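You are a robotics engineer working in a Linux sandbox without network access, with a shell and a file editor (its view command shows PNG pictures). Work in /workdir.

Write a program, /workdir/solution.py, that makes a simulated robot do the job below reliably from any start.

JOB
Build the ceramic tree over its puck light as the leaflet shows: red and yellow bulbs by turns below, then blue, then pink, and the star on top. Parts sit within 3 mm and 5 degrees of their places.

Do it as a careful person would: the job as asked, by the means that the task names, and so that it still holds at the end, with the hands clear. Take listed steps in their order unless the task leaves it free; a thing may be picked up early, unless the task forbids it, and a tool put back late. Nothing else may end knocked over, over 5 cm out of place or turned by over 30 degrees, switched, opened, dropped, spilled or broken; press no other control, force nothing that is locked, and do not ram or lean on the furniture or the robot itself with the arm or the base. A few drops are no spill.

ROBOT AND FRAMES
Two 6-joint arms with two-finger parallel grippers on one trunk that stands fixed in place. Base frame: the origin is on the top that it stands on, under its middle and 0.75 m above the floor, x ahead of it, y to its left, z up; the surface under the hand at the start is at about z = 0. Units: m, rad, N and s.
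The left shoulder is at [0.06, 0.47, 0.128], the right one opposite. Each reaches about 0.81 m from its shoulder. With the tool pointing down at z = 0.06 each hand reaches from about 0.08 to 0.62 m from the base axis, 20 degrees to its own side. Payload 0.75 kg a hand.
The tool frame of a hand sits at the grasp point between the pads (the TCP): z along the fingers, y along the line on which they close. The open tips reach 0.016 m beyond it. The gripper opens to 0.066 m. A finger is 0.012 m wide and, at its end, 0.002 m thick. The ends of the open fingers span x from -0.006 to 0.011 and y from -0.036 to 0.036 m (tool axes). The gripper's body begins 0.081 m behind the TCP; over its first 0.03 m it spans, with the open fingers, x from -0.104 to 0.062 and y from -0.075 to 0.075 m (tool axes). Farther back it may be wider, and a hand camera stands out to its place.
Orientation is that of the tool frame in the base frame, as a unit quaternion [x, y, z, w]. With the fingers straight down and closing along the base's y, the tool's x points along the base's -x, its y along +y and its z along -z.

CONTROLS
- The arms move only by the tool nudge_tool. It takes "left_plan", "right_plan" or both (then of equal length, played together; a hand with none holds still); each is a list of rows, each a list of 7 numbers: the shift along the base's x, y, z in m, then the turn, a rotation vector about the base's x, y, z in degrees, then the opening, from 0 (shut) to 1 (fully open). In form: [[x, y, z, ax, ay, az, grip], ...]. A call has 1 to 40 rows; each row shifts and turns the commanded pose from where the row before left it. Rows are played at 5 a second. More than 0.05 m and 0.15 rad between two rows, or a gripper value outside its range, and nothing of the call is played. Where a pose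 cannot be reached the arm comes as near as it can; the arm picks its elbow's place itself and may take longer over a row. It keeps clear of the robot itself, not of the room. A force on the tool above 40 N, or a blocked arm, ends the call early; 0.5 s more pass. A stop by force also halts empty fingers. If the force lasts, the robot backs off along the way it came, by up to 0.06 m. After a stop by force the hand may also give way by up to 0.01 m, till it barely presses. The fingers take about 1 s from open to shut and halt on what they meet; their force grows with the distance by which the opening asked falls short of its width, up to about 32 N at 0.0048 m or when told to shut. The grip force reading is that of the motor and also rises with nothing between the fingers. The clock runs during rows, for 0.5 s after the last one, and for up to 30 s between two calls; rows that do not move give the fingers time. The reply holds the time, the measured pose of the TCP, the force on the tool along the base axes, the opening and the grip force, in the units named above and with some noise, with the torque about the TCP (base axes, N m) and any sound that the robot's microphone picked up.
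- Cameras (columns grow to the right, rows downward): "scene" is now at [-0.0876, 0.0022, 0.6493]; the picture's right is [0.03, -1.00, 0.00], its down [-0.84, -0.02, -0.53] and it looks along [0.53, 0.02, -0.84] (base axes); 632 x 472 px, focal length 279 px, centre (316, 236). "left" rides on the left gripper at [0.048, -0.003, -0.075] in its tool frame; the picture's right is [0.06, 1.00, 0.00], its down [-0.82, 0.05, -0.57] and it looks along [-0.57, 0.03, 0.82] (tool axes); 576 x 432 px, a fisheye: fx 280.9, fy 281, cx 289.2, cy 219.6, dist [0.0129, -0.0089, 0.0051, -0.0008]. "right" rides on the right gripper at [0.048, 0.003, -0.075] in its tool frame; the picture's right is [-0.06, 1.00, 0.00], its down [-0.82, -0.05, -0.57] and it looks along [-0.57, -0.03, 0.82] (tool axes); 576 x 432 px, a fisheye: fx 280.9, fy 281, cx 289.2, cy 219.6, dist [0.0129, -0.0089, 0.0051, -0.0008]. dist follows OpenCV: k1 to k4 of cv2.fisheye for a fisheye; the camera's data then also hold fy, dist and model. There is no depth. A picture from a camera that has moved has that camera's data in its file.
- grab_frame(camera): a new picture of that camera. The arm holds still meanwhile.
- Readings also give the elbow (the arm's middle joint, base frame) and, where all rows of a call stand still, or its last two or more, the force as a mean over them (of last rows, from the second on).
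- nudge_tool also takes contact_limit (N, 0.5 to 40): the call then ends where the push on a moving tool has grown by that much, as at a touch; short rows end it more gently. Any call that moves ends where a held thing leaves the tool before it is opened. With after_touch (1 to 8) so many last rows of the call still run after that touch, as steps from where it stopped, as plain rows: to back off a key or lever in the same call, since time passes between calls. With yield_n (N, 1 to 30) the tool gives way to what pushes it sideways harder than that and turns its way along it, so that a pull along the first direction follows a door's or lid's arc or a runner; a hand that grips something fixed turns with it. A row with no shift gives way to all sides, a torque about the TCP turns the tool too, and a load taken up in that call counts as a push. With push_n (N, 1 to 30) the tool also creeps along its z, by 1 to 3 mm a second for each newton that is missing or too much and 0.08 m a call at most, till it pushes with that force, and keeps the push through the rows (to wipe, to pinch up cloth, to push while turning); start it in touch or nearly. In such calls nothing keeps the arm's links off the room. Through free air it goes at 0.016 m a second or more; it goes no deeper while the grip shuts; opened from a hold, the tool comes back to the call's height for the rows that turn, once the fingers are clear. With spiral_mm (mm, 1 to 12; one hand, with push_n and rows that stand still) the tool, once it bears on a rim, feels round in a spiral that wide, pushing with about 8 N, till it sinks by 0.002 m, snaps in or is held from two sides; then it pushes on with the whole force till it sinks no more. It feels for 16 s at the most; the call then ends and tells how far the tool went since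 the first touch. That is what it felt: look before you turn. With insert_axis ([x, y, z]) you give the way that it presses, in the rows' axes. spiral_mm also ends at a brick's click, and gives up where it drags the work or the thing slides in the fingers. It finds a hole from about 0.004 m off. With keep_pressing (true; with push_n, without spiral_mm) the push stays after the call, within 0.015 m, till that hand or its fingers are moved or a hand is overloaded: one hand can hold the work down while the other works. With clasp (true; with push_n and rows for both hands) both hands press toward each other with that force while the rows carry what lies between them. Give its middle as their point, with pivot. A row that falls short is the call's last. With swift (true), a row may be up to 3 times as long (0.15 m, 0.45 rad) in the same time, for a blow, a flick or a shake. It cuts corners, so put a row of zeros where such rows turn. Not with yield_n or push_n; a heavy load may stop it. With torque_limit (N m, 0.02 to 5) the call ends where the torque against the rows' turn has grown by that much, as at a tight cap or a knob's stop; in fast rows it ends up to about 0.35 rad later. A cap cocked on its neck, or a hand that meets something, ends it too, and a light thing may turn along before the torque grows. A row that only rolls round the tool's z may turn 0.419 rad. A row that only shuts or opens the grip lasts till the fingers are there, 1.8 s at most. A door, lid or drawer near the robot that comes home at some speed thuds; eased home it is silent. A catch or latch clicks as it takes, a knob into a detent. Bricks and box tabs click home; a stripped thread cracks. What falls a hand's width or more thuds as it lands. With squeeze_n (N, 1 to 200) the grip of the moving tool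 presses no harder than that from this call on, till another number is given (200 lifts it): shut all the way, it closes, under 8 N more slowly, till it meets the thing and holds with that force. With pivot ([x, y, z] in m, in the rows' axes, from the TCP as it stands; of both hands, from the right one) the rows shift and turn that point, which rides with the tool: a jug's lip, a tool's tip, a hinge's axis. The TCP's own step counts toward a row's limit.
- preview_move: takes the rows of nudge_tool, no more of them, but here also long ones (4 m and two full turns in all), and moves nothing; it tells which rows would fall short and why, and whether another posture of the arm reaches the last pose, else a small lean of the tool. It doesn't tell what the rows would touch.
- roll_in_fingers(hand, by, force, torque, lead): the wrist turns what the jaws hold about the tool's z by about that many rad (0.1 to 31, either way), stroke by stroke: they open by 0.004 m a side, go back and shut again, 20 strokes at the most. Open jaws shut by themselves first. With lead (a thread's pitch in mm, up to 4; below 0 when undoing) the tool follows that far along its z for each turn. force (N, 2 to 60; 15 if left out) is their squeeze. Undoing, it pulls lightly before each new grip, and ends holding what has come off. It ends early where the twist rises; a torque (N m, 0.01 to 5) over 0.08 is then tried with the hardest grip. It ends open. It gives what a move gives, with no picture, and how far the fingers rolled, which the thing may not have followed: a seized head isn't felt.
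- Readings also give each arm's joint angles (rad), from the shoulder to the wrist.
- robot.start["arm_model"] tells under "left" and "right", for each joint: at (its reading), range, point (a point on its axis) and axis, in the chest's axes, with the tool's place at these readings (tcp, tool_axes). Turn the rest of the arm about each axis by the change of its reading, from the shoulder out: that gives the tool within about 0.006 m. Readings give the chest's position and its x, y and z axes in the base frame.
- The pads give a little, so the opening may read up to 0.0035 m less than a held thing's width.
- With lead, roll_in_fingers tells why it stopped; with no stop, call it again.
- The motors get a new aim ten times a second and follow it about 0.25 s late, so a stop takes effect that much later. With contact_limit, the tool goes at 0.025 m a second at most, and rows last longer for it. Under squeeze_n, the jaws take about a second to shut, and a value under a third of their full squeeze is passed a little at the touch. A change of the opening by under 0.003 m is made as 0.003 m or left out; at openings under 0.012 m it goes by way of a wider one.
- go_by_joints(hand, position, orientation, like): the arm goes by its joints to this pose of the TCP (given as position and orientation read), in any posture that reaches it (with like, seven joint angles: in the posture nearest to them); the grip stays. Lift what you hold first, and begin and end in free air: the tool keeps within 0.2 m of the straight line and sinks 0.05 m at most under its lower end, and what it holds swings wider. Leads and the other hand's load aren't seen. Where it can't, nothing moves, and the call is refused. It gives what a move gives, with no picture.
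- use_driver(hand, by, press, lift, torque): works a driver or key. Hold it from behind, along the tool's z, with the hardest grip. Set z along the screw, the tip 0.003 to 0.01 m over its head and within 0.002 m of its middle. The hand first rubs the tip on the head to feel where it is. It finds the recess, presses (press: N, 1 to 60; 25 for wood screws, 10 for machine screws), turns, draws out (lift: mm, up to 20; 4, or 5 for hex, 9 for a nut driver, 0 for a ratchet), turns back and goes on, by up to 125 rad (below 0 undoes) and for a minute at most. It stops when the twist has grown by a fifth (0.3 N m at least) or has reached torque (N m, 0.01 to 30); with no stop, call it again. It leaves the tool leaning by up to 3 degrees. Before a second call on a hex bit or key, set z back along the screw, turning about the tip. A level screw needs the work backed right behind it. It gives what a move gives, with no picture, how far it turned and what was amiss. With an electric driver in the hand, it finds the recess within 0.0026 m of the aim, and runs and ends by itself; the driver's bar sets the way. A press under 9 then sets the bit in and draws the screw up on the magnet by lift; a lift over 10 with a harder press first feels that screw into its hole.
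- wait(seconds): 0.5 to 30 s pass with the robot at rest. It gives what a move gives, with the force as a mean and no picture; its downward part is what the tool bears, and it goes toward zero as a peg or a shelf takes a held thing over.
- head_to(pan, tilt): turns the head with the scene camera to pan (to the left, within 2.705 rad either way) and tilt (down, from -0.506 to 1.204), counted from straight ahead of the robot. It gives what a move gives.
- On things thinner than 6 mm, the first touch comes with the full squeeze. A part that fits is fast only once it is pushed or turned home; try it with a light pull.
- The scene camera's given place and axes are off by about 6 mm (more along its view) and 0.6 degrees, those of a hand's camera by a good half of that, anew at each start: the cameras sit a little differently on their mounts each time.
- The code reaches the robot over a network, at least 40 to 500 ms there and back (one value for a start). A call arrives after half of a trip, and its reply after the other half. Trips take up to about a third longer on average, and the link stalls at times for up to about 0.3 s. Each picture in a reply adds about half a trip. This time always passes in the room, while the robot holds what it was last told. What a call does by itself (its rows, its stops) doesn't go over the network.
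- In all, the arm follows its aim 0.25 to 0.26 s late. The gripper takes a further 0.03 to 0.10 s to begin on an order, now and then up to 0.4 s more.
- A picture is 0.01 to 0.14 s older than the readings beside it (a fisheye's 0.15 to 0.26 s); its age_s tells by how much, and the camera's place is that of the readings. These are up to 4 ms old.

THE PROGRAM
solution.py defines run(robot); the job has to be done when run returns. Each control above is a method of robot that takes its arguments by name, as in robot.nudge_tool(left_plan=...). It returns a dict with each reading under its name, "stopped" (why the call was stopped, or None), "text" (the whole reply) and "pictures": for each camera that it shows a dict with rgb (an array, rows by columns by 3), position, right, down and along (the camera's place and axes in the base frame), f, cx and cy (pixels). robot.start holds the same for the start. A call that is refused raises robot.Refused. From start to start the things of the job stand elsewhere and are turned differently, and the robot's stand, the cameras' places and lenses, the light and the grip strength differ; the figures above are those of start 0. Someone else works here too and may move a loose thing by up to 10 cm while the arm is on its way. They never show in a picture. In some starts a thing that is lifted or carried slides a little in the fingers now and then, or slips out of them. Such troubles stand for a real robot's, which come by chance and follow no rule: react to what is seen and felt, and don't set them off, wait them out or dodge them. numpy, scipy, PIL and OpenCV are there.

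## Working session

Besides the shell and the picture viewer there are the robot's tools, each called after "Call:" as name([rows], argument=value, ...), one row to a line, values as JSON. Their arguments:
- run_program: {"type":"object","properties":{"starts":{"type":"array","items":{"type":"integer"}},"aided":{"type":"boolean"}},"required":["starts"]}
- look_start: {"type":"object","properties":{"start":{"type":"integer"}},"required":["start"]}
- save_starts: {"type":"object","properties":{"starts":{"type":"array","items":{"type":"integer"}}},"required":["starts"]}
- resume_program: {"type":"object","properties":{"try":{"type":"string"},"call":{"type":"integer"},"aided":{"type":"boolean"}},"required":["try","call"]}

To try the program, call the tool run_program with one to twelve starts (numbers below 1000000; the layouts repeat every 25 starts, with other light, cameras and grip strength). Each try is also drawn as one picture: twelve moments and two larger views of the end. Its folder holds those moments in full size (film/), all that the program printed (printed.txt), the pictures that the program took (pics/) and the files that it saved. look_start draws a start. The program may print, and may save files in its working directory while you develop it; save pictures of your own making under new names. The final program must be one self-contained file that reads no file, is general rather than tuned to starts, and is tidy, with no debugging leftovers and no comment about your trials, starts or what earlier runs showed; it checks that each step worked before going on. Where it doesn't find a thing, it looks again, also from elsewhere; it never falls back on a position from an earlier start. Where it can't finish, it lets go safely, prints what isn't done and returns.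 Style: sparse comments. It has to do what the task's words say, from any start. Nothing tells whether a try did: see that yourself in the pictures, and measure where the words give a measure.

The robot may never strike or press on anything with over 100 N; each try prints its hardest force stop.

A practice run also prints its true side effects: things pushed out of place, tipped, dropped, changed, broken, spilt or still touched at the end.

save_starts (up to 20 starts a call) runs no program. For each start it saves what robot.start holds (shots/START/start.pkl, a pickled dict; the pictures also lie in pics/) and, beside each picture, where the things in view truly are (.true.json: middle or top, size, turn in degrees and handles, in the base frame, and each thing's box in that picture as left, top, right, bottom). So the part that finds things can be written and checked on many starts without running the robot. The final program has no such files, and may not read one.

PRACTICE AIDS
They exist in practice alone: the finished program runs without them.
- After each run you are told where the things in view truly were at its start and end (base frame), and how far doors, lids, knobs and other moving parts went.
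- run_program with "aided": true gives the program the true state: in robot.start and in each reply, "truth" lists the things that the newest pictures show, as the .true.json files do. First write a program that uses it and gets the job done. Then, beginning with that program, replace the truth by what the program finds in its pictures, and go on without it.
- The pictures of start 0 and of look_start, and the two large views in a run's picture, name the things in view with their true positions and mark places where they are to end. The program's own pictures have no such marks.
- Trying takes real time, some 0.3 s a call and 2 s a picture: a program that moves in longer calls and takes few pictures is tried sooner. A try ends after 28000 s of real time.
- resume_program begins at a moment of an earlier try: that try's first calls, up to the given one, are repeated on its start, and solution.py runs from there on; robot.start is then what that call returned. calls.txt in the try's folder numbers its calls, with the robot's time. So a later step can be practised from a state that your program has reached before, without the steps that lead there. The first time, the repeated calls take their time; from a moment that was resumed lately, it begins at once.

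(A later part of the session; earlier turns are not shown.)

```bash
cd /workdir; cat src/h_job.py
```

```text
# ---------------------------------------------------------------- picking and placing

RISE = 0.035


class Builder(Bench):
    """Takes things up and puts them in place."""

    def places(self, thing, goal, held):
        """The tool's poses that put a held thing at its goal."""
        return [goal @ upright((0, 0, 0), a) @ inv(held) for a in np.arange(0, 2 * np.pi - 0.01, thing.symmetry)]

    def best_place(self, arm, thing, goal, held, room):
        points = hand_points(thing.span(inv(held)) + 0.010)
        rated = [(self.rate(arm, T, points, room, RISE), T) for T in self.places(thing, goal, held)]
        return next((t for t in sorted(rated, key=lambda t: t[0]) if t[0] < np.inf and arm.reaches(t[1])), (np.inf, None))

    def plan(self, thing, goal, grasps=None):
        """The cheapest way to take a thing so that it can be put at a goal: cost, arm and grasp."""
        room, best = self.room(thing), (np.inf, None, None)
        slack = 0.003 * UP * thing.lying
        arms = [arm for arm in self.arms_for(thing.place) if norm(thing.place - arm.chain.shoulder) < 0.8]
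        for cost, poses in grasps or thing.grasps():
            for arm in arms:
                if cost >= best[0]:
                    return best
                points, placing = hand_points(thing.span(poses[0]) + PLAY), {}
                for picking, k in sorted((self.rate(arm, shifted(thing.T @ T, slack), points, room, RISE), k) for k, T in enumerate(poses)):
                    if cost + picking >= best[0]:
                        break
                    alike = k % round(thing.symmetry / (2 * np.pi) * len(thing.spins))
                    if alike not in placing:
                        placing[alike] = self.best_place(arm, thing, goal, inv(poses[k]), room)[0]
                    if cost + picking + placing[alike] < best[0] and arm.reaches(thing.T @ poses[k]):
                        best = cost + picking + placing[alike], arm, poses[k]
        return best

    def settle(self, arm, T, tolerance, point=PAD, tries=4):
        """Corrects the tool's pose until a point of it is within a level and a vertical distance of where it should be."""
        for _ in range(tries):
            miss = apply(T, point) - apply(arm.T, point)
            if norm(miss[:2]) < tolerance[0] * MM and abs(miss[2]) < tolerance[1] * MM:
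                return
            try:
                arm.move(T, stride=0.008)
            except OutOfReach:
                if norm(miss) > 0.005:
                    raise

    def approach(self, thing, goal, grasps):
        """Brings a hand over a thing, until a look from there confirms the plan. Gives arm and grasp."""
        for _ in range(4):
            _, arm, grasp = self.plan(thing, goal, grasps)
            if arm is None:
                break
            planned, opening = thing.T, thing.span(grasp) + PLAY
            self.travel(arm, shifted(planned @ grasp, RISE * UP), opening)
            view = arm.look()
            if not self.sight(view, thing):
                raise Trouble('the %s is not where it was' % thing.name)
            self.watch(view)
            self.note_bulbs(view, thing)
            T = thing.T @ grasp
            roomy = self.room(thing).clearance(apply(shifted(T, 0.003 * UP * thing.lying), hand_points(opening))) > -0.002
            if norm(difference(thing.T, planned) * [1, 1, 1, 0.02, 0.02, 0.02]) < 0.004 and roomy and arm.reaches(T):
                return arm, grasp
        raise OutOfReach('no grasp of the %s lets it be put in place' % thing.name)

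    def close_on(self, arm, thing, grasp):
        T = thing.T @ grasp
        self.settle(arm, shifted(T, 0.026 * UP), (2, 5))
        arm.move(shifted(T, 0.004 * UP), stride=0.008)
        self.settle(arm, T, (1, 2), tries=3)
        arm.grip(0, squeeze_n=thing.squeeze)

    def pick(self, thing, goal, grasps=None):
        """Takes a thing up and tells with which arm."""
        arm, grasp = self.approach(thing, goal, grasps)
        self.close_on(arm, thing, grasp)
        if abs(arm.width - thing.span(grasp)) > 0.004:
            thing.sure = False
            self.let_go(arm)
            raise Trouble('the %s was not caught' % thing.name)
        held, thing.where = inv(arm.T) @ thing.T, 'hand'
        if thing.lying:
            # The fingers have turned it parallel to themselves.
            k = np.abs(held[1, :3]).argmax()
            turn = rot(np.cross(held[:3, k], [0, np.sign(held[1, k]), 0]))
            held = frame(PAD, turn) @ shifted(held, -PAD)
        arm.hold(thing, shifted(held, [0, -apply(held, apply(grasp, PAD)[2] * UP)[1], 0]))
        arm.move(shifted(thing.T @ grasp, 0.012 * UP), stride=0.005, free=False, rest=0)
        arm.move(shifted(thing.T @ grasp, RISE * UP), stride=0.012)
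        return arm

    def let_go(self, arm):
        heavy = arm.thing is not None and arm.thing.sag
        arm.hold(None)
        if heavy:
            arm.move(arm.T, free=False, rest=0)
        arm.grip(arm.width + 0.012, rest=1)
        arm.move(shifted(arm.T, 0.012 * UP), shifted(arm.T, RISE * UP), stride=0.008)

    def measure_held(self, view):
        """Measures how the thing sits in the fingers."""
        arm, thing = view.arm, view.arm.thing
        T, axes = view.tool @ arm.held, view.tool[:3, :3]
        lever = T[:3, 3] - apply(view.tool, PAD)
        if isinstance(thing, Tier):
            guess, which, uv = match_holes(view, thing.sockets, T, 0.015, 12 * DEG, 0.006)
            freedom = np.vstack([freedoms((1.5, 0.5, 1.5), (0.7, 3, 0), axes, lever), freedoms((0, 0, 0), (0, 0, 3))])
            T = fit_points(view, thing.sockets[which], uv, T, freedom)[0] if len(which) else None
        elif thing is self.puck:
            T = measure_puck(view, T, 0.006, freedoms((2, 0.6, 1), (0, 0, 0), axes), axes[:, 2])
        else:
            T = measure_shaded(view, thing, T)
        if T is not None:
            arm.held = inv(view.tool) @ T
        return T is not None

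    def vantage(self, arm, T, ring):
        """The nearest pose to T from which the camera sees a ring of points past the fingers and their load."""
        view, room = View(self.robot.start['pictures'][arm.side]), self.room()
        solids = [apply(arm.held, part) for part in arm.thing.parts] + finger_points(arm.width)
        away, points = -unit(T[:3, 0] * [1, 1, 0]), np.vstack([hand_points(arm.width), arm.load])
        for aside, rise in sorted(np.mgrid[0:49:3, 0:31:10].reshape(2, -1).T * MM, key=sum):
            pose = shifted(T, aside * away + rise * UP)
            view.T = pose @ arm.mount
            if sample(stencil(view, pose, solids, view.rgb.shape[:2]), view.project(ring)).any():
                continue
            if room.clearance(apply(pose, points)) > 0.004 and arm.joints_for(pose, 0.04) is not None:
                return pose
        return T

    def hover(self, arm, goal, margin):
        """Holds the thing over its goal, with a socket in view by a margin. Gives its pose relative to the goal."""
        thing, room = arm.thing, self.room()
        for lean in thing.leans:
            cost, T = self.best_place(arm, thing, goal, nudged(arm.held, np.array([0, 0, 0, 0, lean * DEG, 0])), room)
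            if cost < np.inf:
                break
        else:
            raise Trouble('the %s cannot be put in place as it is held' % thing.name)
        above = shifted(T, (thing.entry + 0.018) * UP)
        self.travel(arm, self.vantage(arm, above, goal[:3, 3] + lathe([(margin, 8)], 12)) if thing.socket else above)
        return inv(goal) @ T @ arm.held

    def find_seat(self, view, tier, k):
        """The place for a peg in a socket that is seen empty, or None."""
        self.note_turn(view, tier)
        _, which, uv = match_holes(view, tier.holes[k:k + 1], tier.T, 0.003, 0, 0.003)
        plane = tier.T @ frame(tier.holes[k])
        return shifted(tier.seat(k), plane[:3, :3] @ on_plane(view, uv[0], plane)) if len(which) else None

    def aim(self, arm, goal):
        """The tool's pose that puts the held thing in its place, as seen from just above."""
        socket = arm.thing.socket
        for margin in (7, 8, 10, 12, 14):
            goal = socket[0].seat(socket[1]) if socket else goal
            held, spin = arm.held, self.hover(arm, goal, margin)
            view = arm.look()
            self.measure_held(view)
            seen = self.find_seat(view, *socket) if socket else goal
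            slide = norm(difference(arm.held, held) * [1, 1, 1, 0.05, 0.05, 0.05])
            if seen is not None and max(slide, norm(difference(seen, goal)[:3])) < 0.0035:
                return seen @ spin @ inv(arm.held)
        raise Trouble('the place of the %s is not seen' % arm.thing.name)

    def sink(self, arm, T):
        """Lowers the hand against the joints' friction, but not against an obstacle. Tells whether it got down."""
        lower, bearing = T, arm.force[2]
        for _ in range(3):
            arm.move(lower, stride=0.003, free=False)
            high = arm.place[2] - T[2, 3]
            if high < 0.0035 or arm.force[2] - min(bearing, 0) > 7:
                break
            lower = shifted(lower, -min(high, 0.005) * UP)
        return high < 0.35 * arm.thing.entry

    def insert(self, arm, T):
        """Feeds a peg into its socket in steps too short to tip the tier. Tells whether it is far enough in to drop home."""
        tip, extra = arm.held[:3, 3], 0.0
        for height in (0.008, 0.0045, 0.0015):
            for _ in range(4):
                arm.move(shifted(T, (height - extra) * UP), stride=0.003, free=False)
                *aside, high = apply(arm.T, tip) - apply(T, tip)
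                if high < 0.0033:
                    return True
                if high < height + 0.0018 and (norm(aside) < 0.0015 or high < 0.006):
                    break
                if arm.force[2] > 3.5:
                    return False
                extra += np.clip(high - height, 0, 0.003) * (arm.force[2] < 1.5)
            else:
                return False
        return False

    def lower(self, arm, goal, error):
        """Lowers the held thing into its place, aimed off by a possible error. Tells whether it went in."""
        T = self.aim(arm, goal)
        T = shifted(T, tool_pose((0, 0, 0), yaw_of(T @ np.diag([-1, 1, -1, 1])))[:3, :2] @ error)
        above = shifted(T, (arm.thing.entry + 0.003) * UP)
        arm.move(shifted(above, max(arm.place[2] - above[2, 3] - 0.008, 0.007) * UP), shifted(above, 0.002 * UP), stride=0.008)
        self.settle(arm, above, (0.8, 3.5), arm.held[:3, 3])
        if self.insert(arm, T) if arm.thing.socket else self.sink(arm, T):
            return True
        arm.move(shifted(above, 0.005 * UP), stride=0.008, free=False)
        return False

    def install(self, thing, goal, socket=None):
        """Carries a thing to its place and lets go. Gives a picture of it there."""
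        arm = self.pick(thing, goal)
        thing.socket = socket
        if isinstance(thing, Tier):
            self.measure_held(arm.look())
        for error in np.array([[0, 0], [0, 0], [0, 0], [1.8, 0], [-1.8, 0], [0, 1.8], [0, -1.8], [3.4, 0], [-3.4, 0]]) * MM:
            if self.lower(arm, goal, error):
                thing.put(socket[0].seat(socket[1]) if socket else goal, bool(socket), 'tree')
                self.let_go(arm)
                return arm.look()
        raise Trouble('the %s does not go into its place' % thing.name)

    def twist(self, tier, angle):
        """Turns a tier on its seat."""
        goal = tier.T @ upright((0, 0, 0), angle)
        _, arm, grasp = self.plan(tier, goal)
        if arm is None:
            raise OutOfReach('the %s cannot be turned' % tier.name)
        self.travel(arm, shifted(tier.T @ grasp, RISE * UP), tier.width + PLAY)
        self.close_on(arm, tier, grasp)
        arm.move(goal @ grasp, free=False)
        self.turn(tier, angle)
        self.let_go(arm)

    def free_places(self, arm, radius):
        """Places on the table with room round them, the best first."""
        room, ring = self.room(), np.vstack([circle(radius, 0.004, 12), [0.004 * UP]])
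        places = np.mgrid[0.05:0.5:0.025, -0.5:0.5:0.025, 0:1].reshape(3, -1).T
        places = places[(np.abs(norm(places - arm.chain.shoulder) - 0.38) < 0.13) & (norm(places) > 0.19)]
        gaps = np.array([room.clearance(p + ring, 20) for p in places])
        order = np.argsort(0.1 * norm(places - arm.place) - np.minimum(gaps, 0.05))
        return places[order][gaps[order] > 0.01]

    def set_down(self, arm, goal):
        thing = arm.thing
        cost, T = self.best_place(arm, thing, shifted(goal, 0.003 * UP), arm.held, self.room())
        if cost < np.inf:
            self.travel(arm, shifted(T, RISE * UP))
            arm.move(shifted(T, -0.003 * UP), stride=0.005, free=False)
            thing.put(goal)
            self.let_go(arm)
        return cost < np.inf

    def recover(self):
        """Leaves both hands empty and clear after a mishap."""
        for arm in (self.left, self.right):
            thing = arm.thing
            if thing is not None:
                arm.grip(0)
                if arm.width < thing.width - 0.004:
                    T = arm.T @ arm.held
                    below = [tier.place[2] + tier.shoulder for tier in self.tiers if tier.where == 'tree'] + [BASE_SEAT]
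                    on_tree = isinstance(thing, Tier) and norm((T[:3, 3] - self.base.place)[:2]) < 0.03
                    thing.put(upright([T[0, 3], T[1, 3], max(below) * on_tree], yaw_of(T)))
                    arm.hold(None)
                    arm.grip(PLAY)
            if self.room().clearance(apply(arm.T, np.vstack([hand_points(arm.width), arm.load]))) < 0.01:
                arm.move(self.lifted(arm, arm.T, arm.place[2] + RISE), stride=0.01, free=False)
            if arm.thing is not None:
                for place in self.free_places(arm, norm(thing.points[:, :2]).max())[:40]:
                    # The star is let go aslant, so that it comes to lie on its face.
                    slant = frame(R=rot([0, 25 * DEG * (thing is self.star), 0]))
                    poses = [upright(place, a) @ slant for a in np.arange(0, thing.symmetry, 2 * SPIN)]
                    if isinstance(thing, Ornament):
                        poses += [thing.laid(place, arm.azimuth(place) + a) for a in (np.pi, 0)]
                    if any(self.set_down(arm, T) for T in poses):
                        break
```

```bash
cd /workdir; cat src/i_tree.py
```

```text
# ---------------------------------------------------------------- the job

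CROWN = 0.135


class Job(Builder):
    """The steps of the job. Each tells whether it is done, and may be tried again."""

    # ---- getting ready

    def overview(self):
        """Finds the rough places of the parts whose places are not known."""
        views = self.wide_views()
        while any(thing.T is None for thing in self.parts):
            view = next(views, None)
            if view is None:
                raise GiveUp('not found: ' + ', '.join(thing.name for thing in self.parts if thing.T is None))
            first = view.dist is None and not self.things
            self.spot(view)
            if first:
                self.cards = spot_cards(view, classes(view))
                self.landmarks = [(thing, thing.place) for thing in (self.base, self.rack) if thing.T is not None]

    def calibrate_cameras(self):
        for arm in (self.left, self.right):
            picture = self.robot.start['pictures'][arm.side]
            for _ in range(3):
                found = locate_camera(picture, arm.nominal_mount, arm.width)
                if found:
                    self.calibration.add_prior(arm.index[6:], *found)
                    break
                self.travel(arm, tool_pose(arm.place * [0.8, 0.8, 1], 0.0))
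                picture = self.robot.grab_frame(camera=arm.side)['pictures'][arm.side]
        return True

    def study(self, arm, thing, height, distance, wanted, sides):
        """Looks at a part from several sides. Tells whether it was seen."""
        seen = 0
        for turn, pitch in sides:
            if self.sight(self.look_at(arm, apply(thing.T, height * UP), distance, turn, pitch), thing):
                seen += 1
            else:
                self.find(thing)
            if seen == wanted:
                break
        return seen > 0

    def calibrate(self, arm):
        tier = min(self.tiers, key=lambda t: norm(t.place - arm.chain.shoulder) - 2 * t.radius)
        sides = (0, 0), (70, 10), (-70, 10), (0, 30), (40, 0), (-40, 20), (110, 0), (-110, 0)
        return self.study(arm, tier, 0.035, 0.09 + 0.6 * tier.radius, 4, sides)

    def measure_base(self, arm):
        return self.study(arm, self.base, COLLAR_TOP[0, 2], 0.07, 2, ((0, 10), (60, 20), (-60, 20), (0, 30), (100, 0)))

    def survey_rack(self):
        arm = self.arms_for(self.rack.place)[0]
        views = [self.look_at(arm, apply(self.rack.T, [0, along, RACK_TOP]), 0.12, turn)
                 for turn, along in ((0, 0), (80, -0.04), (-80, 0.04))]
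        self.rack.put(measure_rack(views, self.rack.T))
        if sum(self.note_holes(view, self.rack, least=3) for view in views) < 2:
            self.rack.put(None)
            return False
        for view in views:
            view.refresh()
            if not self.star.sure:
                self.note_star(view)
        for bulb in self.loose(self.star.colour):
            if not self.star.sure and self.rack.covers(bulb.place, 0.02):
                self.note_star(self.look_at(arm, bulb.middle, 0.08, -30, 20))
        for view in views:
            self.note_bulbs(view)
        return True

    def survey_bulbs(self):
        colours = [colour for tier in self.tiers for colour in tier.colours]
        for colour in HUES:
            self.find_bulbs(colour, colours.count(colour))
        return True

    # ---- things that lie on their sides

    def handy(self, thing, T):
        """Whether the right hand can take a thing up at a slant if it lies so."""
        grasp = thing.grasps()[0][1][0]
        tool = shifted(T, 0.003 * UP) @ grasp
        return self.rate(self.right, tool, hand_points(thing.span(grasp) + PLAY), self.room(thing), RISE) < 1.5

    def lay_elsewhere(self, thing):
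        arm = self.right
        places = [p for p in self.free_places(arm, 0.03) if norm(p - self.base.place) > CROWN + 0.02]
        for place in places[:90:3]:
            for turn in (0, 30, -30, 60, -60, 90, -90):
                T = thing.laid(place, arm.azimuth(place) + np.pi + turn * DEG)
                raised = shifted(T, 0.003 * UP)
                if self.handy(thing, T) and self.plan(thing, raised, thing.flat_grasps())[1]:
                    self.set_down(self.pick(thing, raised, thing.flat_grasps()), T)
                    return
        raise Trouble('the %s cannot be taken where it lies' % thing.name)

    def clear_site(self):
        """Moves away lying bulbs that the large tier would overhang."""
        while True:
            self.inspect_bulbs()
            near = [bulb for bulb in self.bulbs if bulb.where == 'table' and norm(bulb.middle - self.base.place) < CROWN]
            if not any(bulb.lying for bulb in near):
                return True
            self.lay_elsewhere(next(bulb for bulb in near if bulb.lying))

    # ---- the puck and the tiers

    def fit_puck(self):
        goal = upright(self.base.place + BASE_SEAT * UP)
        if not self.puck.sure:
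            self.find(self.puck)
        if not self.base.sure:
            self.measure_base(self.right)
            return False
        if not self.sight(self.install(self.puck, goal), self.puck):
            self.find(self.puck)
        done = norm(self.puck.place - goal[:3, 3]) < 0.003
        self.base.where = self.puck.where = 'tree' if done else 'table'
        return done

    def tier_goal(self, tier):
        """One red, one blue and one pink socket lie on a line, and the star faces along it."""
        k = self.tiers.index(tier)
        if k == 0:
            return upright(self.base.place + BASE_SEAT * UP, self.right.azimuth(self.base.place) + 60 * DEG)
        below = self.tiers[k - 1]
        return upright(apply(below.T, below.shoulder * UP), yaw_of(self.tiers[0].T))

    def askew(self, tier):
        return wrap(yaw_of(tier.T) - yaw_of(self.tier_goal(tier)), tier.symmetry)

    def fit_tier(self, tier):
        if tier.where != 'tree':
            self.find(tier)
            self.sight(self.install(tier, self.tier_goal(tier)), tier)
        seen = 0
        for turn in (0, 70, -70, 35, -35):
            seen += self.sight(self.look_at(self.right, tier.middle, 0.08 + 0.6 * tier.radius, turn, 10), tier)
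            if seen == 3:
                break
        miss = norm(tier.place - self.tier_goal(tier)[:3, 3])
        if tier.sure and miss < 0.003 and max(tilt_of(tier.T), abs(self.askew(tier))) < 3 * DEG:
            return True
        tier.where = 'table'
        return False

    # ---- the bulbs and the star

    def empty(self, tier):
        taken = [thing.socket[1] for thing in self.fitted(tier)]
        return [k for k in range(len(tier.colours)) if tier.where == 'tree' and k not in taken]

    def seated(self, view, thing):
        """True if a bulb or the star is seen in its socket, False if the socket is seen empty, else None."""
        tier, k = thing.socket
        if len(match_holes(view, tier.holes[k:k + 1], tier.T, 0.003, 0, 0.002)[1]):
            return False
        quality, T = measure_coloured(view, thing, thing.T, 0.003, freedoms((2, 2, 0), (0, 0, 5 * (thing is self.star))))
        return True if quality > thing.least_quality - 0.05 and norm(T[:3, 3] - thing.place) < 0.003 else None

    def confirm(self, thing, view=None):
        """Checks that a bulb or the star sits in its socket, from other sides while there is doubt."""
        tier = thing.socket[0]
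        looks = (self.look_at(self.right, thing.middle, 0.07, turn, 10) for turn in (0, 60, -60, 110, -110))
        for view in itertools.chain([view] if view else [], looks):
            self.note_turn(view, tier)
            verdict = self.seated(view, thing)
            if verdict is not None:
                break
        if not verdict:
            thing.put(upright((thing.place + 0.04 * unit(thing.place - tier.place)) * [1, 1, 0]))
        return bool(verdict)

    def fit_ornament(self, thing, tier, socket):
        goal = tier.seat(socket)
        if thing.lying and not self.handy(thing, thing.T) and self.plan(thing, goal)[0] > 6:
            self.lay_elsewhere(thing)
            return False
        return self.confirm(thing, self.install(thing, goal, (tier, socket)))

    def fit_bulb(self, tier):
        """Awkward bulbs go first, into the sockets that suit them; the others fill the far sockets first."""
        colours = [tier.colours[k] for k in self.empty(tier)]
        if not colours:
            return True
        colour = max(sorted(colours), key=colours.count)
        goals = {k: tier.seat(k) for k in self.empty(tier) if tier.colours[k] == colour}
        self.find_bulbs(colour, len(goals))
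        bulbs = sorted(self.loose(colour), key=lambda b: (not b.lying, norm(b.place - self.base.place)))
        if not bulbs:
            raise GiveUp('a %s bulb was not found' % colour)
        for bulb in bulbs:
            if bulb.lying or min(norm(bulb.place - self.right.chain.shoulder * [1, 1, 0]), norm(bulb.place) + 0.03) < 0.19:
                cost, socket = min((self.plan(bulb, goal)[0], k) for k, goal in goals.items())
                if bulb.lying or cost < np.inf:
                    return self.fit_ornament(bulb, tier, socket)
        socket = max(goals, key=lambda k: norm(goals[k][:3, 3] - self.right.chain.shoulder))
        return self.fit_ornament(min(bulbs, key=lambda bulb: max(self.plan(bulb, goals[socket])[0], 3)), tier, socket)

    def fit_bulbs(self):
        """Fills all sockets of the tree as far as it is built, and looks it over."""
        for tier in self.tiers:
            while self.empty(tier):
                self.attempt(partial(self.fit_bulb, tier))
        built = [tier for tier in self.tiers if tier.where == 'tree']
        for turn in (40, -40):
            view = self.look_at(self.right, built[-1].middle, 0.13, turn, 20)
            for tier in built:
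                self.note_turn(view, tier)
                if not all([self.seated(view, thing) is not False or self.confirm(thing) for thing in self.fitted(tier)]):
                    return False
        askew = self.askew(built[-1])
        if len(built) > 1 and self.star.where != 'tree' and abs(askew) > 3.5 * DEG:
            self.twist(built[-1], -askew)
            return False
        return True

    def fit_star(self):
        if self.star.where != 'tree':
            if not self.star.sure:
                self.find(self.star)
            if not self.fit_ornament(self.star, self.tiers[-1], 3):
                return False
        return self.fit_bulbs()

    # ---- the whole

    def steps(self):
        looks = [self.calibrate_cameras]
        for arm in (self.left, self.right):
            looks += [partial(self.calibrate, arm), partial(self.measure_base, arm)]
        steps = [(None, step) for step in looks + [self.survey_rack, self.survey_bulbs, self.clear_site]]
        steps.append((self.puck.name, self.fit_puck))
        for tier in self.tiers:
            steps += [(tier.name, partial(self.fit_tier, tier)), ('bulbs of the ' + tier.name, self.fit_bulbs)]
        return steps + [(self.star.name, self.fit_star)]

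    def attempt(self, step):
        for tried in range(8):
            try:
                if tried:
                    self.recover()
                self.overview()
                if step():
                    return
            except (Trouble, self.robot.Refused) as trouble:
                print('Trouble: %s.' % trouble)
        raise GiveUp('a step failed again and again')


def run(robot):
    job = Job(robot)
    steps = job.steps()
    try:
        while steps:
            job.attempt(steps[0][1])
            steps.pop(0)
        print('The tree is built.')
    except GiveUp as reason:
        print('Gave up: %s. Not done: %s.' % (reason, ', '.join(name for name, _ in steps if name)))
    finally:
        for action in (job.recover, partial(job.park, job.right), partial(job.park, job.left)):
            with suppress(Trouble):
                action()
```

```bash
cd /workdir; cat src/g_bench.py
```

```text
# ---------------------------------------------------------------- looking and moving

FREE = [0.05, 0.05, 0.05, 0.1, 0.1, 0.3]
STANDING = [0.05, 0.05, 0.0003, 0.002, 0.002, 0.3]
FIXED = [0.05, 0.05, 0.001, 0.002, 0.002, 0.3]


class Bench:
    """What is known of the things on the table, and safe motion among them."""

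    def __init__(self, robot):
        self.robot, self.calibration = robot, Calibration()
        self.left, self.right = (Arm(robot, side, self.calibration) for side in ('left', 'right'))
        self.base, self.puck, self.star = Base('base', COLLAR_TOP), Puck('puck light'), Star('star')
        self.rack = Rack('rack', RACK_HOLES)
        self.tiers = [Tier('large tier', ['red', 'yellow'] * 3, 79.6, 13.2, 74, 35, 56.5, 21.3, 75),
                      Tier('medium tier', ['blue'] * 5, 56.7, 13.3, 50, 27, 50, 15.4, 67),
                      Tier('small tier', ['pink'] * 3, 36.8, 11.7, 31, 13, 50, 9.4, 68)]
        self.tiers[2].holes = np.vstack([self.tiers[2].holes, 0.0655 * UP])
        self.parts = [self.base, self.rack, self.puck] + self.tiers
        self.bulbs, self.landmarks = [], []
        self.cards = np.array([0.0]), np.array([0.62])

    @property
    def things(self):
        return [thing for thing in self.parts + [self.star] + self.bulbs if thing.T is not None and thing.where != 'hand']

    def room(self, without=None):
        return Room(self.cards, [b for thing in self.things if thing is not without for b in thing.blocks()])

    def other(self, arm):
        return self.left if arm is self.right else self.right

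    def arms_for(self, p):
        return sorted((self.left, self.right), key=lambda arm: norm(p - arm.chain.shoulder) + 0.05 * (arm is self.left))

    def loose(self, colour):
        return [bulb for bulb in self.bulbs if bulb.colour == colour and bulb.where == 'table']

    def fitted(self, tier):
        return [thing for thing in self.things if thing.where == 'tree' and thing.socket and thing.socket[0] is tier]

    # ---- motion

    def lifted(self, arm, T, z, outward=0.0):
        """T raised to a height and shifted outward, but drawn toward the shoulder as far as reach requires."""
        for back in np.arange(0, 0.21, 0.03) - outward:
            pose = shifted(T, max(z - T[2, 3], 0) * UP - back * heading(arm.azimuth(T[:3, 3])))
            if arm.joints_for(pose) is not None:
                return pose
        return T

    def routes(self, arm, goal):
        start = arm.T
        yield [goal]
        top = max(start[2, 3], goal[2, 3])
        azimuth = (arm.azimuth(start[:3, 3]) + arm.azimuth(goal[:3, 3])) / 2
        for leave, arrive in ((0, 0), (0.05, 0), (0, 0.05)):
            for z in top + np.array([0, 0.03, 0.06, 0.1, 0.15, 0.2, 0.26]):
                up, over = self.lifted(arm, start, z, leave), self.lifted(arm, goal, z, arrive)
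                yield [up, over, goal]
                home = tool_pose((arm.chain.shoulder + 0.3 * heading(azimuth)) * [1, 1, 0] + z * UP, azimuth, 15 * DEG)
                yield [up, home, over, goal]

    def travel(self, arm, goal, opening=None):
        """Goes to a pose by the first route that keeps clear of everything."""
        if norm(goal[:3, 3] - self.parking(arm)[:3, 3]) > 0.01:
            self.park(self.other(arm))
        room, best = self.room(), (-0.012, None)
        points = np.vstack([hand_points(max(arm.opening, opening or 0)), arm.load])
        for route in self.routes(arm, goal):
            route = [T for T, after in zip(route, route[1:]) if min(norm(difference(T, U)) for U in (after, arm.T)) > 0.005] + [goal]
            try:
                path = [arm.q] + arm.path(route, 0.015)
            except Trouble:
                continue
            gaps = np.array([room.arm_clearance(arm, q, points) for q in path])
            gone = np.r_[0, np.cumsum(norm(np.diff([arm.chain.pose(q)[:3, 3] for q in path], axis=0)))]
            need = np.minimum(0.025, np.minimum(gaps[0] - 0.003 + 0.25 * gone, gaps[-1] - 0.003 + 0.25 * (gone[-1] - gone)))
            if (gaps - need).min() > best[0] and arm.allows(path[1:]):
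                best = (gaps - need).min(), route
            if best[0] >= 0:
                break
        if best[1] is None:
            raise OutOfReach('the %s arm has no clear way' % arm.side)
        arm.move(*best[1], opening=opening)

    def rate(self, arm, T, points, room, rise=0.0, wanted=0.012, least=0.0005, lift=3.0):
        """The cost of working at a pose: small where it is roomy and well in reach, infinite where it cannot be done."""
        gap = room.clearance(apply(T, points), lift)
        low = arm.joints_for(T) if gap > least else None
        high = arm.joints_for(shifted(T, rise * UP)) if rise and low is not None else low
        if high is None or np.abs(high - low).max() > 0.9 or room.arm_clearance(arm, low, points, lift) <= least:
            return np.inf
        if any(norm(difference(T, bad) * [3, 3, 1, 1, 1, 1]) < 0.15 for bad in arm.refused):
            return np.inf
        return 8 * max(1 - gap / wanted, 0) ** 3 + 2 * max(1 - gap / wanted, 0) ** 2 + 0.1 * abs(low[5]) + 2 * max(0.8 - high[2], 0) + max(0.7 - low[4], 0)

    def view_pose(self, arm, point, distance, turn=0.0, pitch=0.0):
        """A pose from which the hand's camera sees a point well, about so turned from the arm's own direction."""
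        room, points, azimuth = self.room(), hand_points(FULL_OPENING), arm.azimuth(point)
        options = sorted((abs(a - turn) + 2 * abs(b - pitch) + 1500 * farther, a, b, farther) for farther in (0, 0.04, 0.08)
                         for a in range(turn - 120, turn + 121, 20) for b in range(-20, 41, 10))
        for _, a, b, farther in options:
            T = tool_pose(point, azimuth + a * DEG, b * DEG)
            T = shifted(T, -T[:3, :3] @ [0.012, 0, distance + farther])
            if self.rate(arm, T, points, room, least=0.03, lift=1) < np.inf and arm.reaches(T):
                return T
        raise OutOfReach('the %s arm cannot look there' % arm.side)

    def look_at(self, arm, point, distance, turn=0, pitch=0):
        self.travel(arm, self.view_pose(arm, point, distance, turn, pitch), FULL_OPENING)
        return arm.look()

    def parking(self, arm):
        return tool_pose(arm.chain.shoulder * [1, 0.96, 0] + [0.28, 0, 0.3], 0.0)

    def park(self, arm):
        if norm(arm.place - self.parking(arm)[:3, 3]) > 0.04:
            self.travel(arm, self.parking(arm))

    # ---- close looks

    def hidden(self, view, things, margin):
        """Where these things or the fingers are in a picture."""
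        shape = view.rgb.shape[:2]
        canvas = np.zeros(shape, np.uint8)
        for thing in things:
            if (thing.middle - view.eye) @ view.T[:3, 2] > 0.05:
                canvas |= stencil(view, thing.T, thing.hulls, shape)
        if view.dist is not None:
            canvas |= stencil(view, view.tool, finger_points(view.width), shape)
        return cv2.dilate(canvas, np.ones((2 * margin + 1,) * 2)).astype(bool)

    def note_holes(self, view, thing, reach=0.012, least=2):
        """Refines the calibration and the pose of a thing by its holes. Tells whether they were seen."""
        tier = thing is not self.rack
        turn = 15 * DEG if thing.sure or not tier else thing.symmetry / 2
        T, which, uv = match_holes(view, thing.holes, thing.T, reach, turn, 0.004 if thing.sure else 0.006, tier)
        if len(which) < least:
            return False
        every, known = np.arange(len(which)), thing.body
        for sigma in [None] if known else [FIXED] if not tier else [FREE] if T[2, 3] > 0.01 else [STANDING, FREE]:
            thing.body = known or Body(self.calibration, T, sigma)
            for keep in [every] + [np.delete(every, k) for k in every if len(which) > 3]:
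                if self.calibration.add(view.arm, view, [(thing.body, thing.holes[which[keep]])], uv[keep]):
                    thing.sure = True
                    view.refresh()
                    return True
        thing.body = known
        return False

    def note_turn(self, view, tier):
        """Follows a tier that has turned on its seat."""
        turn = measure_turn(view, tier, [thing for thing in self.fitted(tier) if thing is not self.star])
        if abs(turn) * norm(tier.sockets[0, :2]) > 0.002:
            self.turn(tier, turn)

    def turn(self, tier, angle):
        tier.put(tier.T @ upright((0, 0, 0), angle), True, 'tree')
        for thing in self.fitted(tier):
            thing.put(tier.seat(thing.socket[1]), True, 'tree')

    def note_base(self, view):
        T = measure_collar(view, self.base.T)
        if T is None:
            return False
        self.base.body = self.base.body or Body(self.calibration, T, STANDING)
        self.base.sure = True
        return self.calibration.add(view.arm, view, [(self.base.body, COLLAR_TOP)], view.project(apply(T, COLLAR_TOP)))

    def note_star(self, view):
        """Looks for the star in the rack and, once it has been missed there, lying about."""
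        star = self.star
        T = measure_star(view, star, apply(self.rack.T, RACK_HOLES) - PEG * UP)
        if T is None and star.T is not None:
            hidden = self.hidden(view, [thing for thing in self.things if thing.where == 'tree'], 3)
            patch = max(blobs(view.masks[star.colour] & ~hidden, 150), key=len, default=None)
            T = None if patch is None else measure_loose(view, star, patch.mean(0), self.rack)
        if T is not None:
            star.put(T, True)
            self.bulbs = [bulb for bulb in self.bulbs
                          if bulb.sure or bulb.colour != star.colour or norm((bulb.place - star.middle)[:2]) > 0.028]

    def note_bulbs(self, view, leave=None):
        """Brings the list of loose bulbs up to date with what a hand's camera sees from above."""
        hidden = self.hidden(view, [thing for thing in self.things if thing is not self.rack and
                                    (thing.where == 'tree' or thing is leave or not isinstance(thing, Bulb))], 3)

        def plain(p, radius):
            uv = view.project(p + lathe([(radius, 0), (radius / 2, 0)], 10))
            near = norm(p - view.eye) < 0.25 and view.steepness(p) > 0.8
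            return near and view.inside(uv, 6).all() and not sample(hidden, uv).any()

        for colour in HUES:
            listed, seen = [bulb for bulb in self.loose(colour) if bulb is not leave], []
            for patch in blobs(view.masks[colour] & ~hidden, 25):
                pixel = patch.mean(0)
                place = view.on_level(pixel, 0.018)
                bulb = min(listed, key=lambda b: norm(view.project(b.middle) - pixel), default=None)
                miss = np.inf if bulb is None else norm(view.on_level(pixel, bulb.middle[2]) - bulb.middle)
                if miss > (0.012 if bulb and bulb.sure else 0.035) or bulb in seen:
                    bulb = Bulb(colour)
                seen.append(bulb)
                if bulb.sure and miss < 0.004 or not plain(place, 13) or place[0] > np.interp(place[1], *self.cards):
                    continue
                T = measure_loose(view, bulb, pixel, self.rack)
                if T is not None:
                    bulb.put(T, True)
                    if bulb not in self.bulbs:
                        self.bulbs.append(bulb)
            for bulb in listed:
                if bulb not in seen and plain(bulb.middle, 10 if bulb.sure else 25):
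                    self.bulbs.remove(bulb)

    def sight(self, view, thing):
        """Measures a thing anew. Tells whether it was seen about where it is thought to be."""
        if thing.holes is not None:
            if thing.sure and (self.note_base(view) if thing is self.base else self.note_holes(view, thing)):
                return True
            thing.put(thing.T, False, thing.where)
            return self.note_base(view) if thing is self.base else self.note_holes(view, thing, thing.search, 3)
        if thing is self.puck:
            T = measure_puck(view, thing.T, 0.035, freedoms((4, 4, 0)))
            thing.put(thing.T if T is None else T, T is not None)
            return thing.sure
        if thing.sure:
            freedom = freedoms((3, 3, 0), (0, 0, 10 if thing is self.star or thing.lying else 0))
            quality, T = measure_coloured(view, thing, thing.T, 0.006, freedom, view.T[:3, 2])
            if quality > thing.least_quality and view.steepness(thing.middle) > 0.6:
                quality, T = measure_coloured(view, thing, thing.T, 0.006, freedom)
                thing.put(T)
            thing.sure = quality > thing.least_quality
        if not thing.sure:
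            (self.note_star if thing is self.star else self.note_bulbs)(view)
        return thing.sure

    def inspect(self, thing):
        """Looks at a thing from above, and from other sides if need be. Tells whether it is there."""
        distance = 0.085 + 0.5 * getattr(thing, 'radius', 0)
        for arm in self.arms_for(thing.middle):
            for turn, pitch in ((0, 0), (70, 0), (-70, 10)):
                try:
                    view = self.look_at(arm, thing.middle, distance, turn, pitch)
                except Trouble:
                    break
                if self.sight(view, thing):
                    return True
                if thing not in self.things:
                    return False
            else:
                break
        return False

    # ---- wide looks

    def scene(self):
        """A picture from the head, its place corrected by the things that the hands have measured."""
        view = View(self.robot.grab_frame(camera='scene')['pictures']['scene'])
        errors = [thing.place - spotted for thing, spotted in self.landmarks if thing.sure and norm(thing.place - spotted) < 0.025]
        if errors:
            view.T = shifted(view.T, np.mean(errors, 0) * [1, 1, 0])
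        return view

    def watch(self, view):
        """Notices if someone has moved a part, by bare table where it should be."""
        loose = [thing for thing in self.parts if thing.where == 'table' and thing is not self.rack]
        for picture in (view, self.scene()) if loose else ():
            wood = classes(picture)['wood'].astype(np.float32)
            for thing in loose:
                uv = picture.project(apply(thing.T, lathe([(thing.steps[0][0] - 13, 9)], 16)))
                if (sample(wood, uv) * picture.inside(uv)).mean() > 0.3:
                    thing.put(None)
                    raise Trouble('the %s has been moved' % thing.name)

    def wide_views(self):
        """Pictures from the head, then from the hands all over the table."""
        self.park(self.left)
        self.park(self.right)
        yield self.scene()
        for arm, x, y in ((self.right, 0.38, -0.18), (self.right, 0.18, -0.18), (self.right, 0.24, -0.4), (self.right, 0.42, -0.4),
                          (self.right, 0.02, -0.22), (self.left, 0.38, 0.08), (self.left, 0.18, 0.1), (self.left, 0.35, 0.33),
                          (self.left, 0.05, 0.22)):
            try:
                yield self.look_at(arm, np.array([x, y, 0]), 0.19)
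            except Trouble:
                continue

    def spot(self, view):
        """Notes the rough places of all things whose places are not known."""
        maps = classes(view)
        built = [thing for thing in self.things if thing.where == 'tree']
        maps['green'] &= ~self.hidden(view, built + [tier for tier in self.tiers if tier.sure], 5)
        for thing, finder in ((self.base, spot_base), (self.rack, spot_rack), (self.puck, spot_puck)):
            if thing.T is None:
                thing.put(finder(view, maps))
        for tier in self.tiers:
            if tier.T is None:
                taken = [(other.place, other.radius + 0.03) for other in self.tiers if other.T is not None]
                tier.put(spot_tier(view, maps, tier, taken))
        if view.dist is not None and self.rack.sure:
            self.note_bulbs(view)
        known = list(self.bulbs)
        for colour, place in spot_bulbs(view, maps, self.hidden(view, built + [self.star] * self.star.sure, 4)):
            near = [bulb for bulb in known if bulb.colour == colour and norm((bulb.middle - place)[:2]) < 0.03]
            if near:
                known.remove(min(near, key=lambda bulb: norm(bulb.middle - place)))
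            elif colour == self.star.colour and self.star.T is None and sum(b.sure and b.colour == colour for b in self.bulbs) > 2:
                self.star.put(frame(place * [1, 1, 0]))
            elif self.room().clearance(place[None] + 0.08 * UP) > 0:
                self.bulbs.append(Bulb(colour))
                self.bulbs[-1].put(frame(place * [1, 1, 0]))

    def find(self, thing):
        """Makes sure of the pose of a part or the star, searching for it if it is not where it was."""
        if thing.T is not None and self.inspect(thing):
            return
        thing.put(None)
        for view in self.wide_views():
            self.spot(view)
            if thing.T is not None and self.inspect(thing):
                return
            thing.put(None)
        raise GiveUp('the %s was not found' % thing.name)

    def inspect_bulbs(self):
        while True:
            bulb = min((bulb for bulb in self.bulbs if not bulb.sure), key=lambda b: norm(b.place - self.right.place), default=None)
            if bulb is None:
                return
            if not self.inspect(bulb) and bulb in self.bulbs:
                self.bulbs.remove(bulb)

    def find_bulbs(self, colour, count):
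        """Makes sure of the poses of so many loose bulbs of a colour."""
        views = self.wide_views()
        self.inspect_bulbs()
        while len(self.loose(colour)) < count:
            view = next(views, None)
            if view is None:
                return
            self.spot(view)
            self.inspect_bulbs()
```

```bash
cd /workdir; cat src/c_arm.py; cat dev/full.py; cat mk.sh build.sh
```

```text
# ---------------------------------------------------------------- arm

class Lag:
    """A Kalman filter for how far the joints come to rest from their aim.

    Its state: a shift and turn of the robot's own aim, each joint's friction, the sag, a local rest, and the load.
    """
    SIGMA = np.array([2, 2, 4, 15, 6, 5, 0.8, 3, 1.5, 1, 1, 1, 10, 8, 50, 50, 1.5, 5, 3.5, 1.5, 3, 2.5, 0]) * MM
    SCATTER = np.array([1.5, 2.0, 2.0, 2.2, 2.2, 2.2]) * MM

    def __init__(self, chain):
        self.chain = chain
        self.x = np.r_[1.5, 0, -7, 0, 15, 0, 2.7, 18, 6, 2.8, 3, 3.3, 45, 19, 100, 30, np.zeros(7)] * MM
        self.P = np.diag(self.SIGMA ** 2)

    @property
    def friction(self):
        return self.x[6:12]

    def terms(self, q, way):
        T, J, joints = self.chain.solve(q)
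        back = np.linalg.solve(J.T @ J + 1e-5 * np.eye(6), J.T)
        levers = np.cross(J[3:].T, apply(T, [-0.01, 0, -0.1]) - joints)[:, 2]
        return np.hstack([back[:, :3], back[:, 3:] @ T[:3, :3], np.diag(way), np.diag(levers)[:, 1:5], np.eye(6),
                          (J[2] * [0, 1, 0.3, 1, 2, 0])[:, None]])

    def lead(self, q, way):
        return self.terms(q, way) @ self.x

    def doubt(self, shift, turn):
        self.P[:6, :6] += np.diag(np.repeat([shift, turn], 3) ** 2)

    def bear(self, weight):
        if weight or self.x[-1]:
            self.doubt(0.002, 0.003)
        self.P[-1], self.P[:, -1] = 0, 0
        self.x[-1], self.P[-1, -1] = weight, (0.4 * weight) ** 2

    def wander(self, travel):
        keep = np.r_[np.ones(16), np.full(6, np.exp(-0.02 - travel / 0.6)), 1]
        self.x, self.P = self.x * keep, self.P * np.outer(keep, keep) + np.diag(self.SIGMA ** 2 * (1 - keep ** 2))

    def learn(self, q, way, error):
        moved = way != 0
        H = self.terms(q, way)[moved]
        surprise = error[moved] - H @ self.x
        if moved.any() and np.abs(surprise).max() > 0.03:
            self.doubt(0.005, 0.01)
        gain = self.P @ H.T @ np.linalg.inv(H @ self.P @ H.T + np.diag(self.SCATTER[moved] ** 2))
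        self.x, self.P = self.x + gain @ surprise, self.P - gain @ H @ self.P


class Arm:
    """One arm, moved in true poses. It leads each joint by the lag that friction and weight cause."""

    def __init__(self, robot, side, calibration):
        self.robot, self.side, self.calibration = robot, side, calibration
        start = robot.start
        self.chain = Chain(start['arm_model'][side], np.array(start['chest position'], float))
        self.index = calibration.extend(np.r_[Calibration.JOINT_SIGMA, Calibration.MOUNT_SIGMA])
        self.read(start)
        self.nominal_mount = inv(self.chain.pose(self.q)) @ View(start['pictures'][side]).T
        self.opening = min(self.width, FULL_OPENING)
        self.thing, self.held, self.refused, self.verdicts = None, None, [], {}
        self.aim, self.lag = self.q, Lag(self.chain)

    def read(self, reply):
        q = np.array(reply[self.side + '_joint angles'])[Chain.JOINTS]
        T, J, _ = self.chain.solve(q)
        miss = np.array(reply[self.side + '_position']) - T[:3, 3]
        self.q = q + J[:3].T @ np.linalg.solve(J[:3] @ J[:3].T + 0.03 * np.eye(3), miss)
        self.width = reply[self.side + '_gripper_width']
        self.force = np.array(reply[self.side + '_wrist_force'])
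        self.reply = reply

    @property
    def offsets(self):
        return self.calibration.x[self.index[:6]]

    @property
    def mount(self):
        return nudged(self.nominal_mount, self.calibration.x[self.index[6:]])

    @property
    def T(self):
        return self.chain.pose(self.q + self.offsets)

    @property
    def place(self):
        return self.T[:3, 3]

    @property
    def load(self):
        return np.zeros((0, 3)) if self.thing is None else apply(self.held, self.thing.points)

    def azimuth(self, p):
        return np.arctan2(*(p - self.chain.shoulder)[1::-1])

    def joints_for(self, T, margin=0.08):
        """Joint readings for a true pose, or None."""
        q = self.chain.posture(T, 1 - margin / 6)
        if q is None:
            return None
        q = q - self.offsets
        return q if self.chain.margin(q) > margin and abs(q[3]) < 2.4 and q[4] > 0.2 + 2 * margin else None

    def path(self, poses, stride=0.032, start=None):
        """Joint readings along straight lines through true poses."""
        q = self.q if start is None else start
        path = []
        for T in poses:
            goal = self.joints_for(T, 0.02)
            if goal is None:
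                raise OutOfReach('a pose is out of reach of the %s arm' % self.side)
            a, b = q + self.offsets, goal + self.offsets
            first = self.chain.pose(a)
            between = [self.chain.pose(a + (b - a) * s) for s in np.linspace(0, 1, 5)]
            turn = sum(norm(difference(A, B)[3:]) for A, B in zip(between, between[1:]))
            n = int(np.ceil(max(norm(T[:3, 3] - first[:3, 3]) / stride, turn / 0.125, 1e-3)))
            for s in np.arange(1, n) / n:
                guess = a + (b - a) * s
                line = frame(first[:3, 3] * (1 - s) + T[:3, 3] * s, self.chain.pose(guess)[:3, :3])
                exact = self.chain.joints(line, guess)
                path.append((guess if exact is None or self.chain.margin(exact) < 0.05 else exact) - self.offsets)
            path += [goal, goal]
            q = goal
        return path[:-1]

    def aims(self, path):
        """The joints' aims along a path, and the way that each joint goes last."""
        aims, last, way = [], self.q, np.zeros(6)
        for q in path:
            way = np.where(np.abs(q - last) > 4e-4, np.sign(q - last), way)
            aims.append(q + self.lag.lead(q, way))
            last = q
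        return aims, way

    def rows(self, aims, split=True):
        rows, T = [], self.chain.pose(self.aim)
        for q in aims:
            goal = self.chain.pose(q)
            d = difference(goal, T)
            n = int(np.ceil(max(norm(d[:3]) / 0.049, norm(d[3:]) / 0.148, 1e-3))) if split else 1
            rows += [[*(d[:3] / n).tolist(), *np.degrees(d[3:] / n).tolist(), float(self.opening / FULL_OPENING)]] * n
            T = goal
        return rows

    def near_body(self, q):
        T, _, joints = self.chain.solve(q)
        ends = np.array([T[:2, 3], joints[4, :2]])
        return norm(ends - self.chain.shoulder[:2]).min() < 0.21 or norm(ends).min() < 0.16

    def allows(self, path, skip=0):
        """Whether the robot's guard against touching itself lets the arm follow a path, its first poses aside."""
        if not any(self.near_body(q) for q in path[skip:]):
            return True
        aims = self.aims(path)[0][::-1 - len(path) // 40][::-1]
        text = self.robot.preview_move(**{self.side + '_plan': self.rows(aims, False)})['text']
        short = re.search(r'short: row (\d+, )*(\d+)', text)
        return not short or int(short.group(2)) <= skip

    def reaches(self, T):
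        """Whether the arm may come down to a pose, and a little nearer to the body than that."""
        key = T.tobytes()
        if key not in self.verdicts:
            nearest = min((self.chain.shoulder, np.zeros(3)), key=lambda p: norm((p - T[:3, 3])[:2]))
            T = shifted(T, 0.0015 * unit((nearest - T[:3, 3]) * [1, 1, 0]))
            path = [self.joints_for(shifted(T, z * UP), 0.02) for z in (0.16, 0.08, 0.04, 0.02, 0)]
            path = [q for q in path if q is not None]
            approach = [self.q + (path[0] - self.q) * s for s in (0.25, 0.5, 0.75) if path]
            self.verdicts[key] = len(path) > 1 and self.allows(approach + path, len(path) + 1)
        return self.verdicts[key]

    def follow(self, path, opening=None, rest=1, free=True, **options):
        """Plays joint readings. Unless free, the tool may touch, and nothing is learnt of the lag."""
        if path:
            self.lag.wander(np.abs(path[-1] - self.q)[1:5].max())
            if not self.allows(path):
                self.refused.append(self.chain.pose(path[-1] + self.offsets))
                raise OutOfReach('the %s arm would come too near the body' % self.side)
        self.opening, self.verdicts = min(self.opening if opening is None else opening, FULL_OPENING), {}
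        aims, way = self.aims(path)
        # A joint creeps on for as long as its aim leads it, so the last row takes the lead back.
        easy = aims[-1] - 0.8 * way * self.lag.friction if aims else self.aim
        rows = self.rows(aims + (aims[-1:] or [easy]) * rest + [easy])
        for i in range(0, len(rows), 40):
            self.read(self.robot.nudge_tool(**{self.side + '_plan': rows[i:i + 40]}, **options))
            if self.reply['stopped']:
                self.aim, self.lag.x[:6] = self.q, 0
                self.lag.doubt(0.003, 0.005)
                raise Trouble('the %s arm was stopped: %s' % (self.side, self.reply['stopped']))
        self.aim = easy
        if aims and free:
            self.check_arrival(path[-1])
            self.lag.learn(self.q, way, aims[-1] - self.q)

    def check_arrival(self, goal):
        if norm(difference(self.chain.pose(self.q), self.chain.pose(goal)) * [1, 1, 0.6, 0.2, 0.2, 0.2]) < 0.018:
            return
        if norm(self.force) < 8:
            # Nothing holds the arm back, so the robot has changed its own aim.
            self.aim = self.q + self.lag.lead(self.q, np.zeros(6))
            self.lag.doubt(0.005, 0.01)
        raise Trouble('the %s arm did not arrive' % self.side)

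    def move(self, *poses, stride=0.032, **options):
        self.follow(self.path(poses, stride), **options)

    def grip(self, opening, rest=0, **options):
        self.follow([], opening, rest, **options)

    def hold(self, thing, held=None):
        self.thing, self.held = thing, held
        self.lag.bear(thing.sag if thing else 0.0)

    def look(self):
        return HandView(self.robot.grab_frame(camera=self.side)['pictures'][self.side], self)


class HandView(View):
    def __init__(self, picture, arm):
        super().__init__(picture)
        self.arm, self.q, self.width = arm, arm.q, arm.width
        self.refresh()

    def refresh(self):
        self.tool = self.arm.chain.pose(self.q + self.arm.offsets)
        self.T = self.tool @ self.arm.mount

wrap_log(Job, 'seated', lambda s, a, r, p: (a[1].name, a[1].socket[1], r))
_sink = Builder.sink
def sink(self, arm, T):
    r = _sink(self, arm, T); log('  SINK', arm.thing.name, r, md(difference(arm.T, T))); return r
_insert = Builder.insert
def insert(self, arm, T):
    r = _insert(self, arm, T); log('  SINK', arm.thing.name, r, md(difference(arm.T, T)))
    if not r: print('miss', arm.thing.name, arm.reply['time'])
    return r
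Builder.sink, Builder.insert = sink, insert
_mc = measure_coloured
def measure_coloured(view, thing, T, *a):
    q, U = _mc(view, thing, T, *a)
    if sys._getframe(1).f_code.co_name in ('seated', 'sight'): log('   fit', thing.name, round(q, 2), md(difference(U, T)))
    return q, U
_attempt = Job.attempt
def attempt(self, step):
    def logged():
        name = getattr(step, 'func', step).__name__; log('STEP', name, [getattr(a, 'name', getattr(a, 'side', a)) for a in getattr(step, 'args', ())], self.right.reply['time'])
        try: r = step()
        except Trouble as t: log('TROUBLE', t); print(name, max(self.right.reply['time'], self.left.reply['time']), end=' '); raise
        if not r: print('redo', name, self.right.reply['time']); log('REDO')
        return r
    _attempt(self, logged)
Job.attempt = attempt
_init, _run = Job.__init__, run
def init(self, robot):
    global JOB
    _init(self, robot); JOB = self
Job.__init__ = init
def run(robot):
    try: _run(robot)
    except Exception: traceback.print_exc()
    dump(dict(things=[(t.name, t.where, t.sure, t.T) for t in JOB.things]))
#!/bin/sh
# mk.sh file... : solution.py = sources + dev hooks + the given files
cd /workdir && ./build.sh && cat dev/sol.py dev/hooks.py "$@" > solution.py && python3 -c "import ast;ast.parse(open('/workdir/solution.py').read())"
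#!/bin/sh
cd /workdir && cat src/*.py > dev/sol.py && python3 -c "import ast;ast.parse(open('/workdir/dev/sol.py').read())"
```

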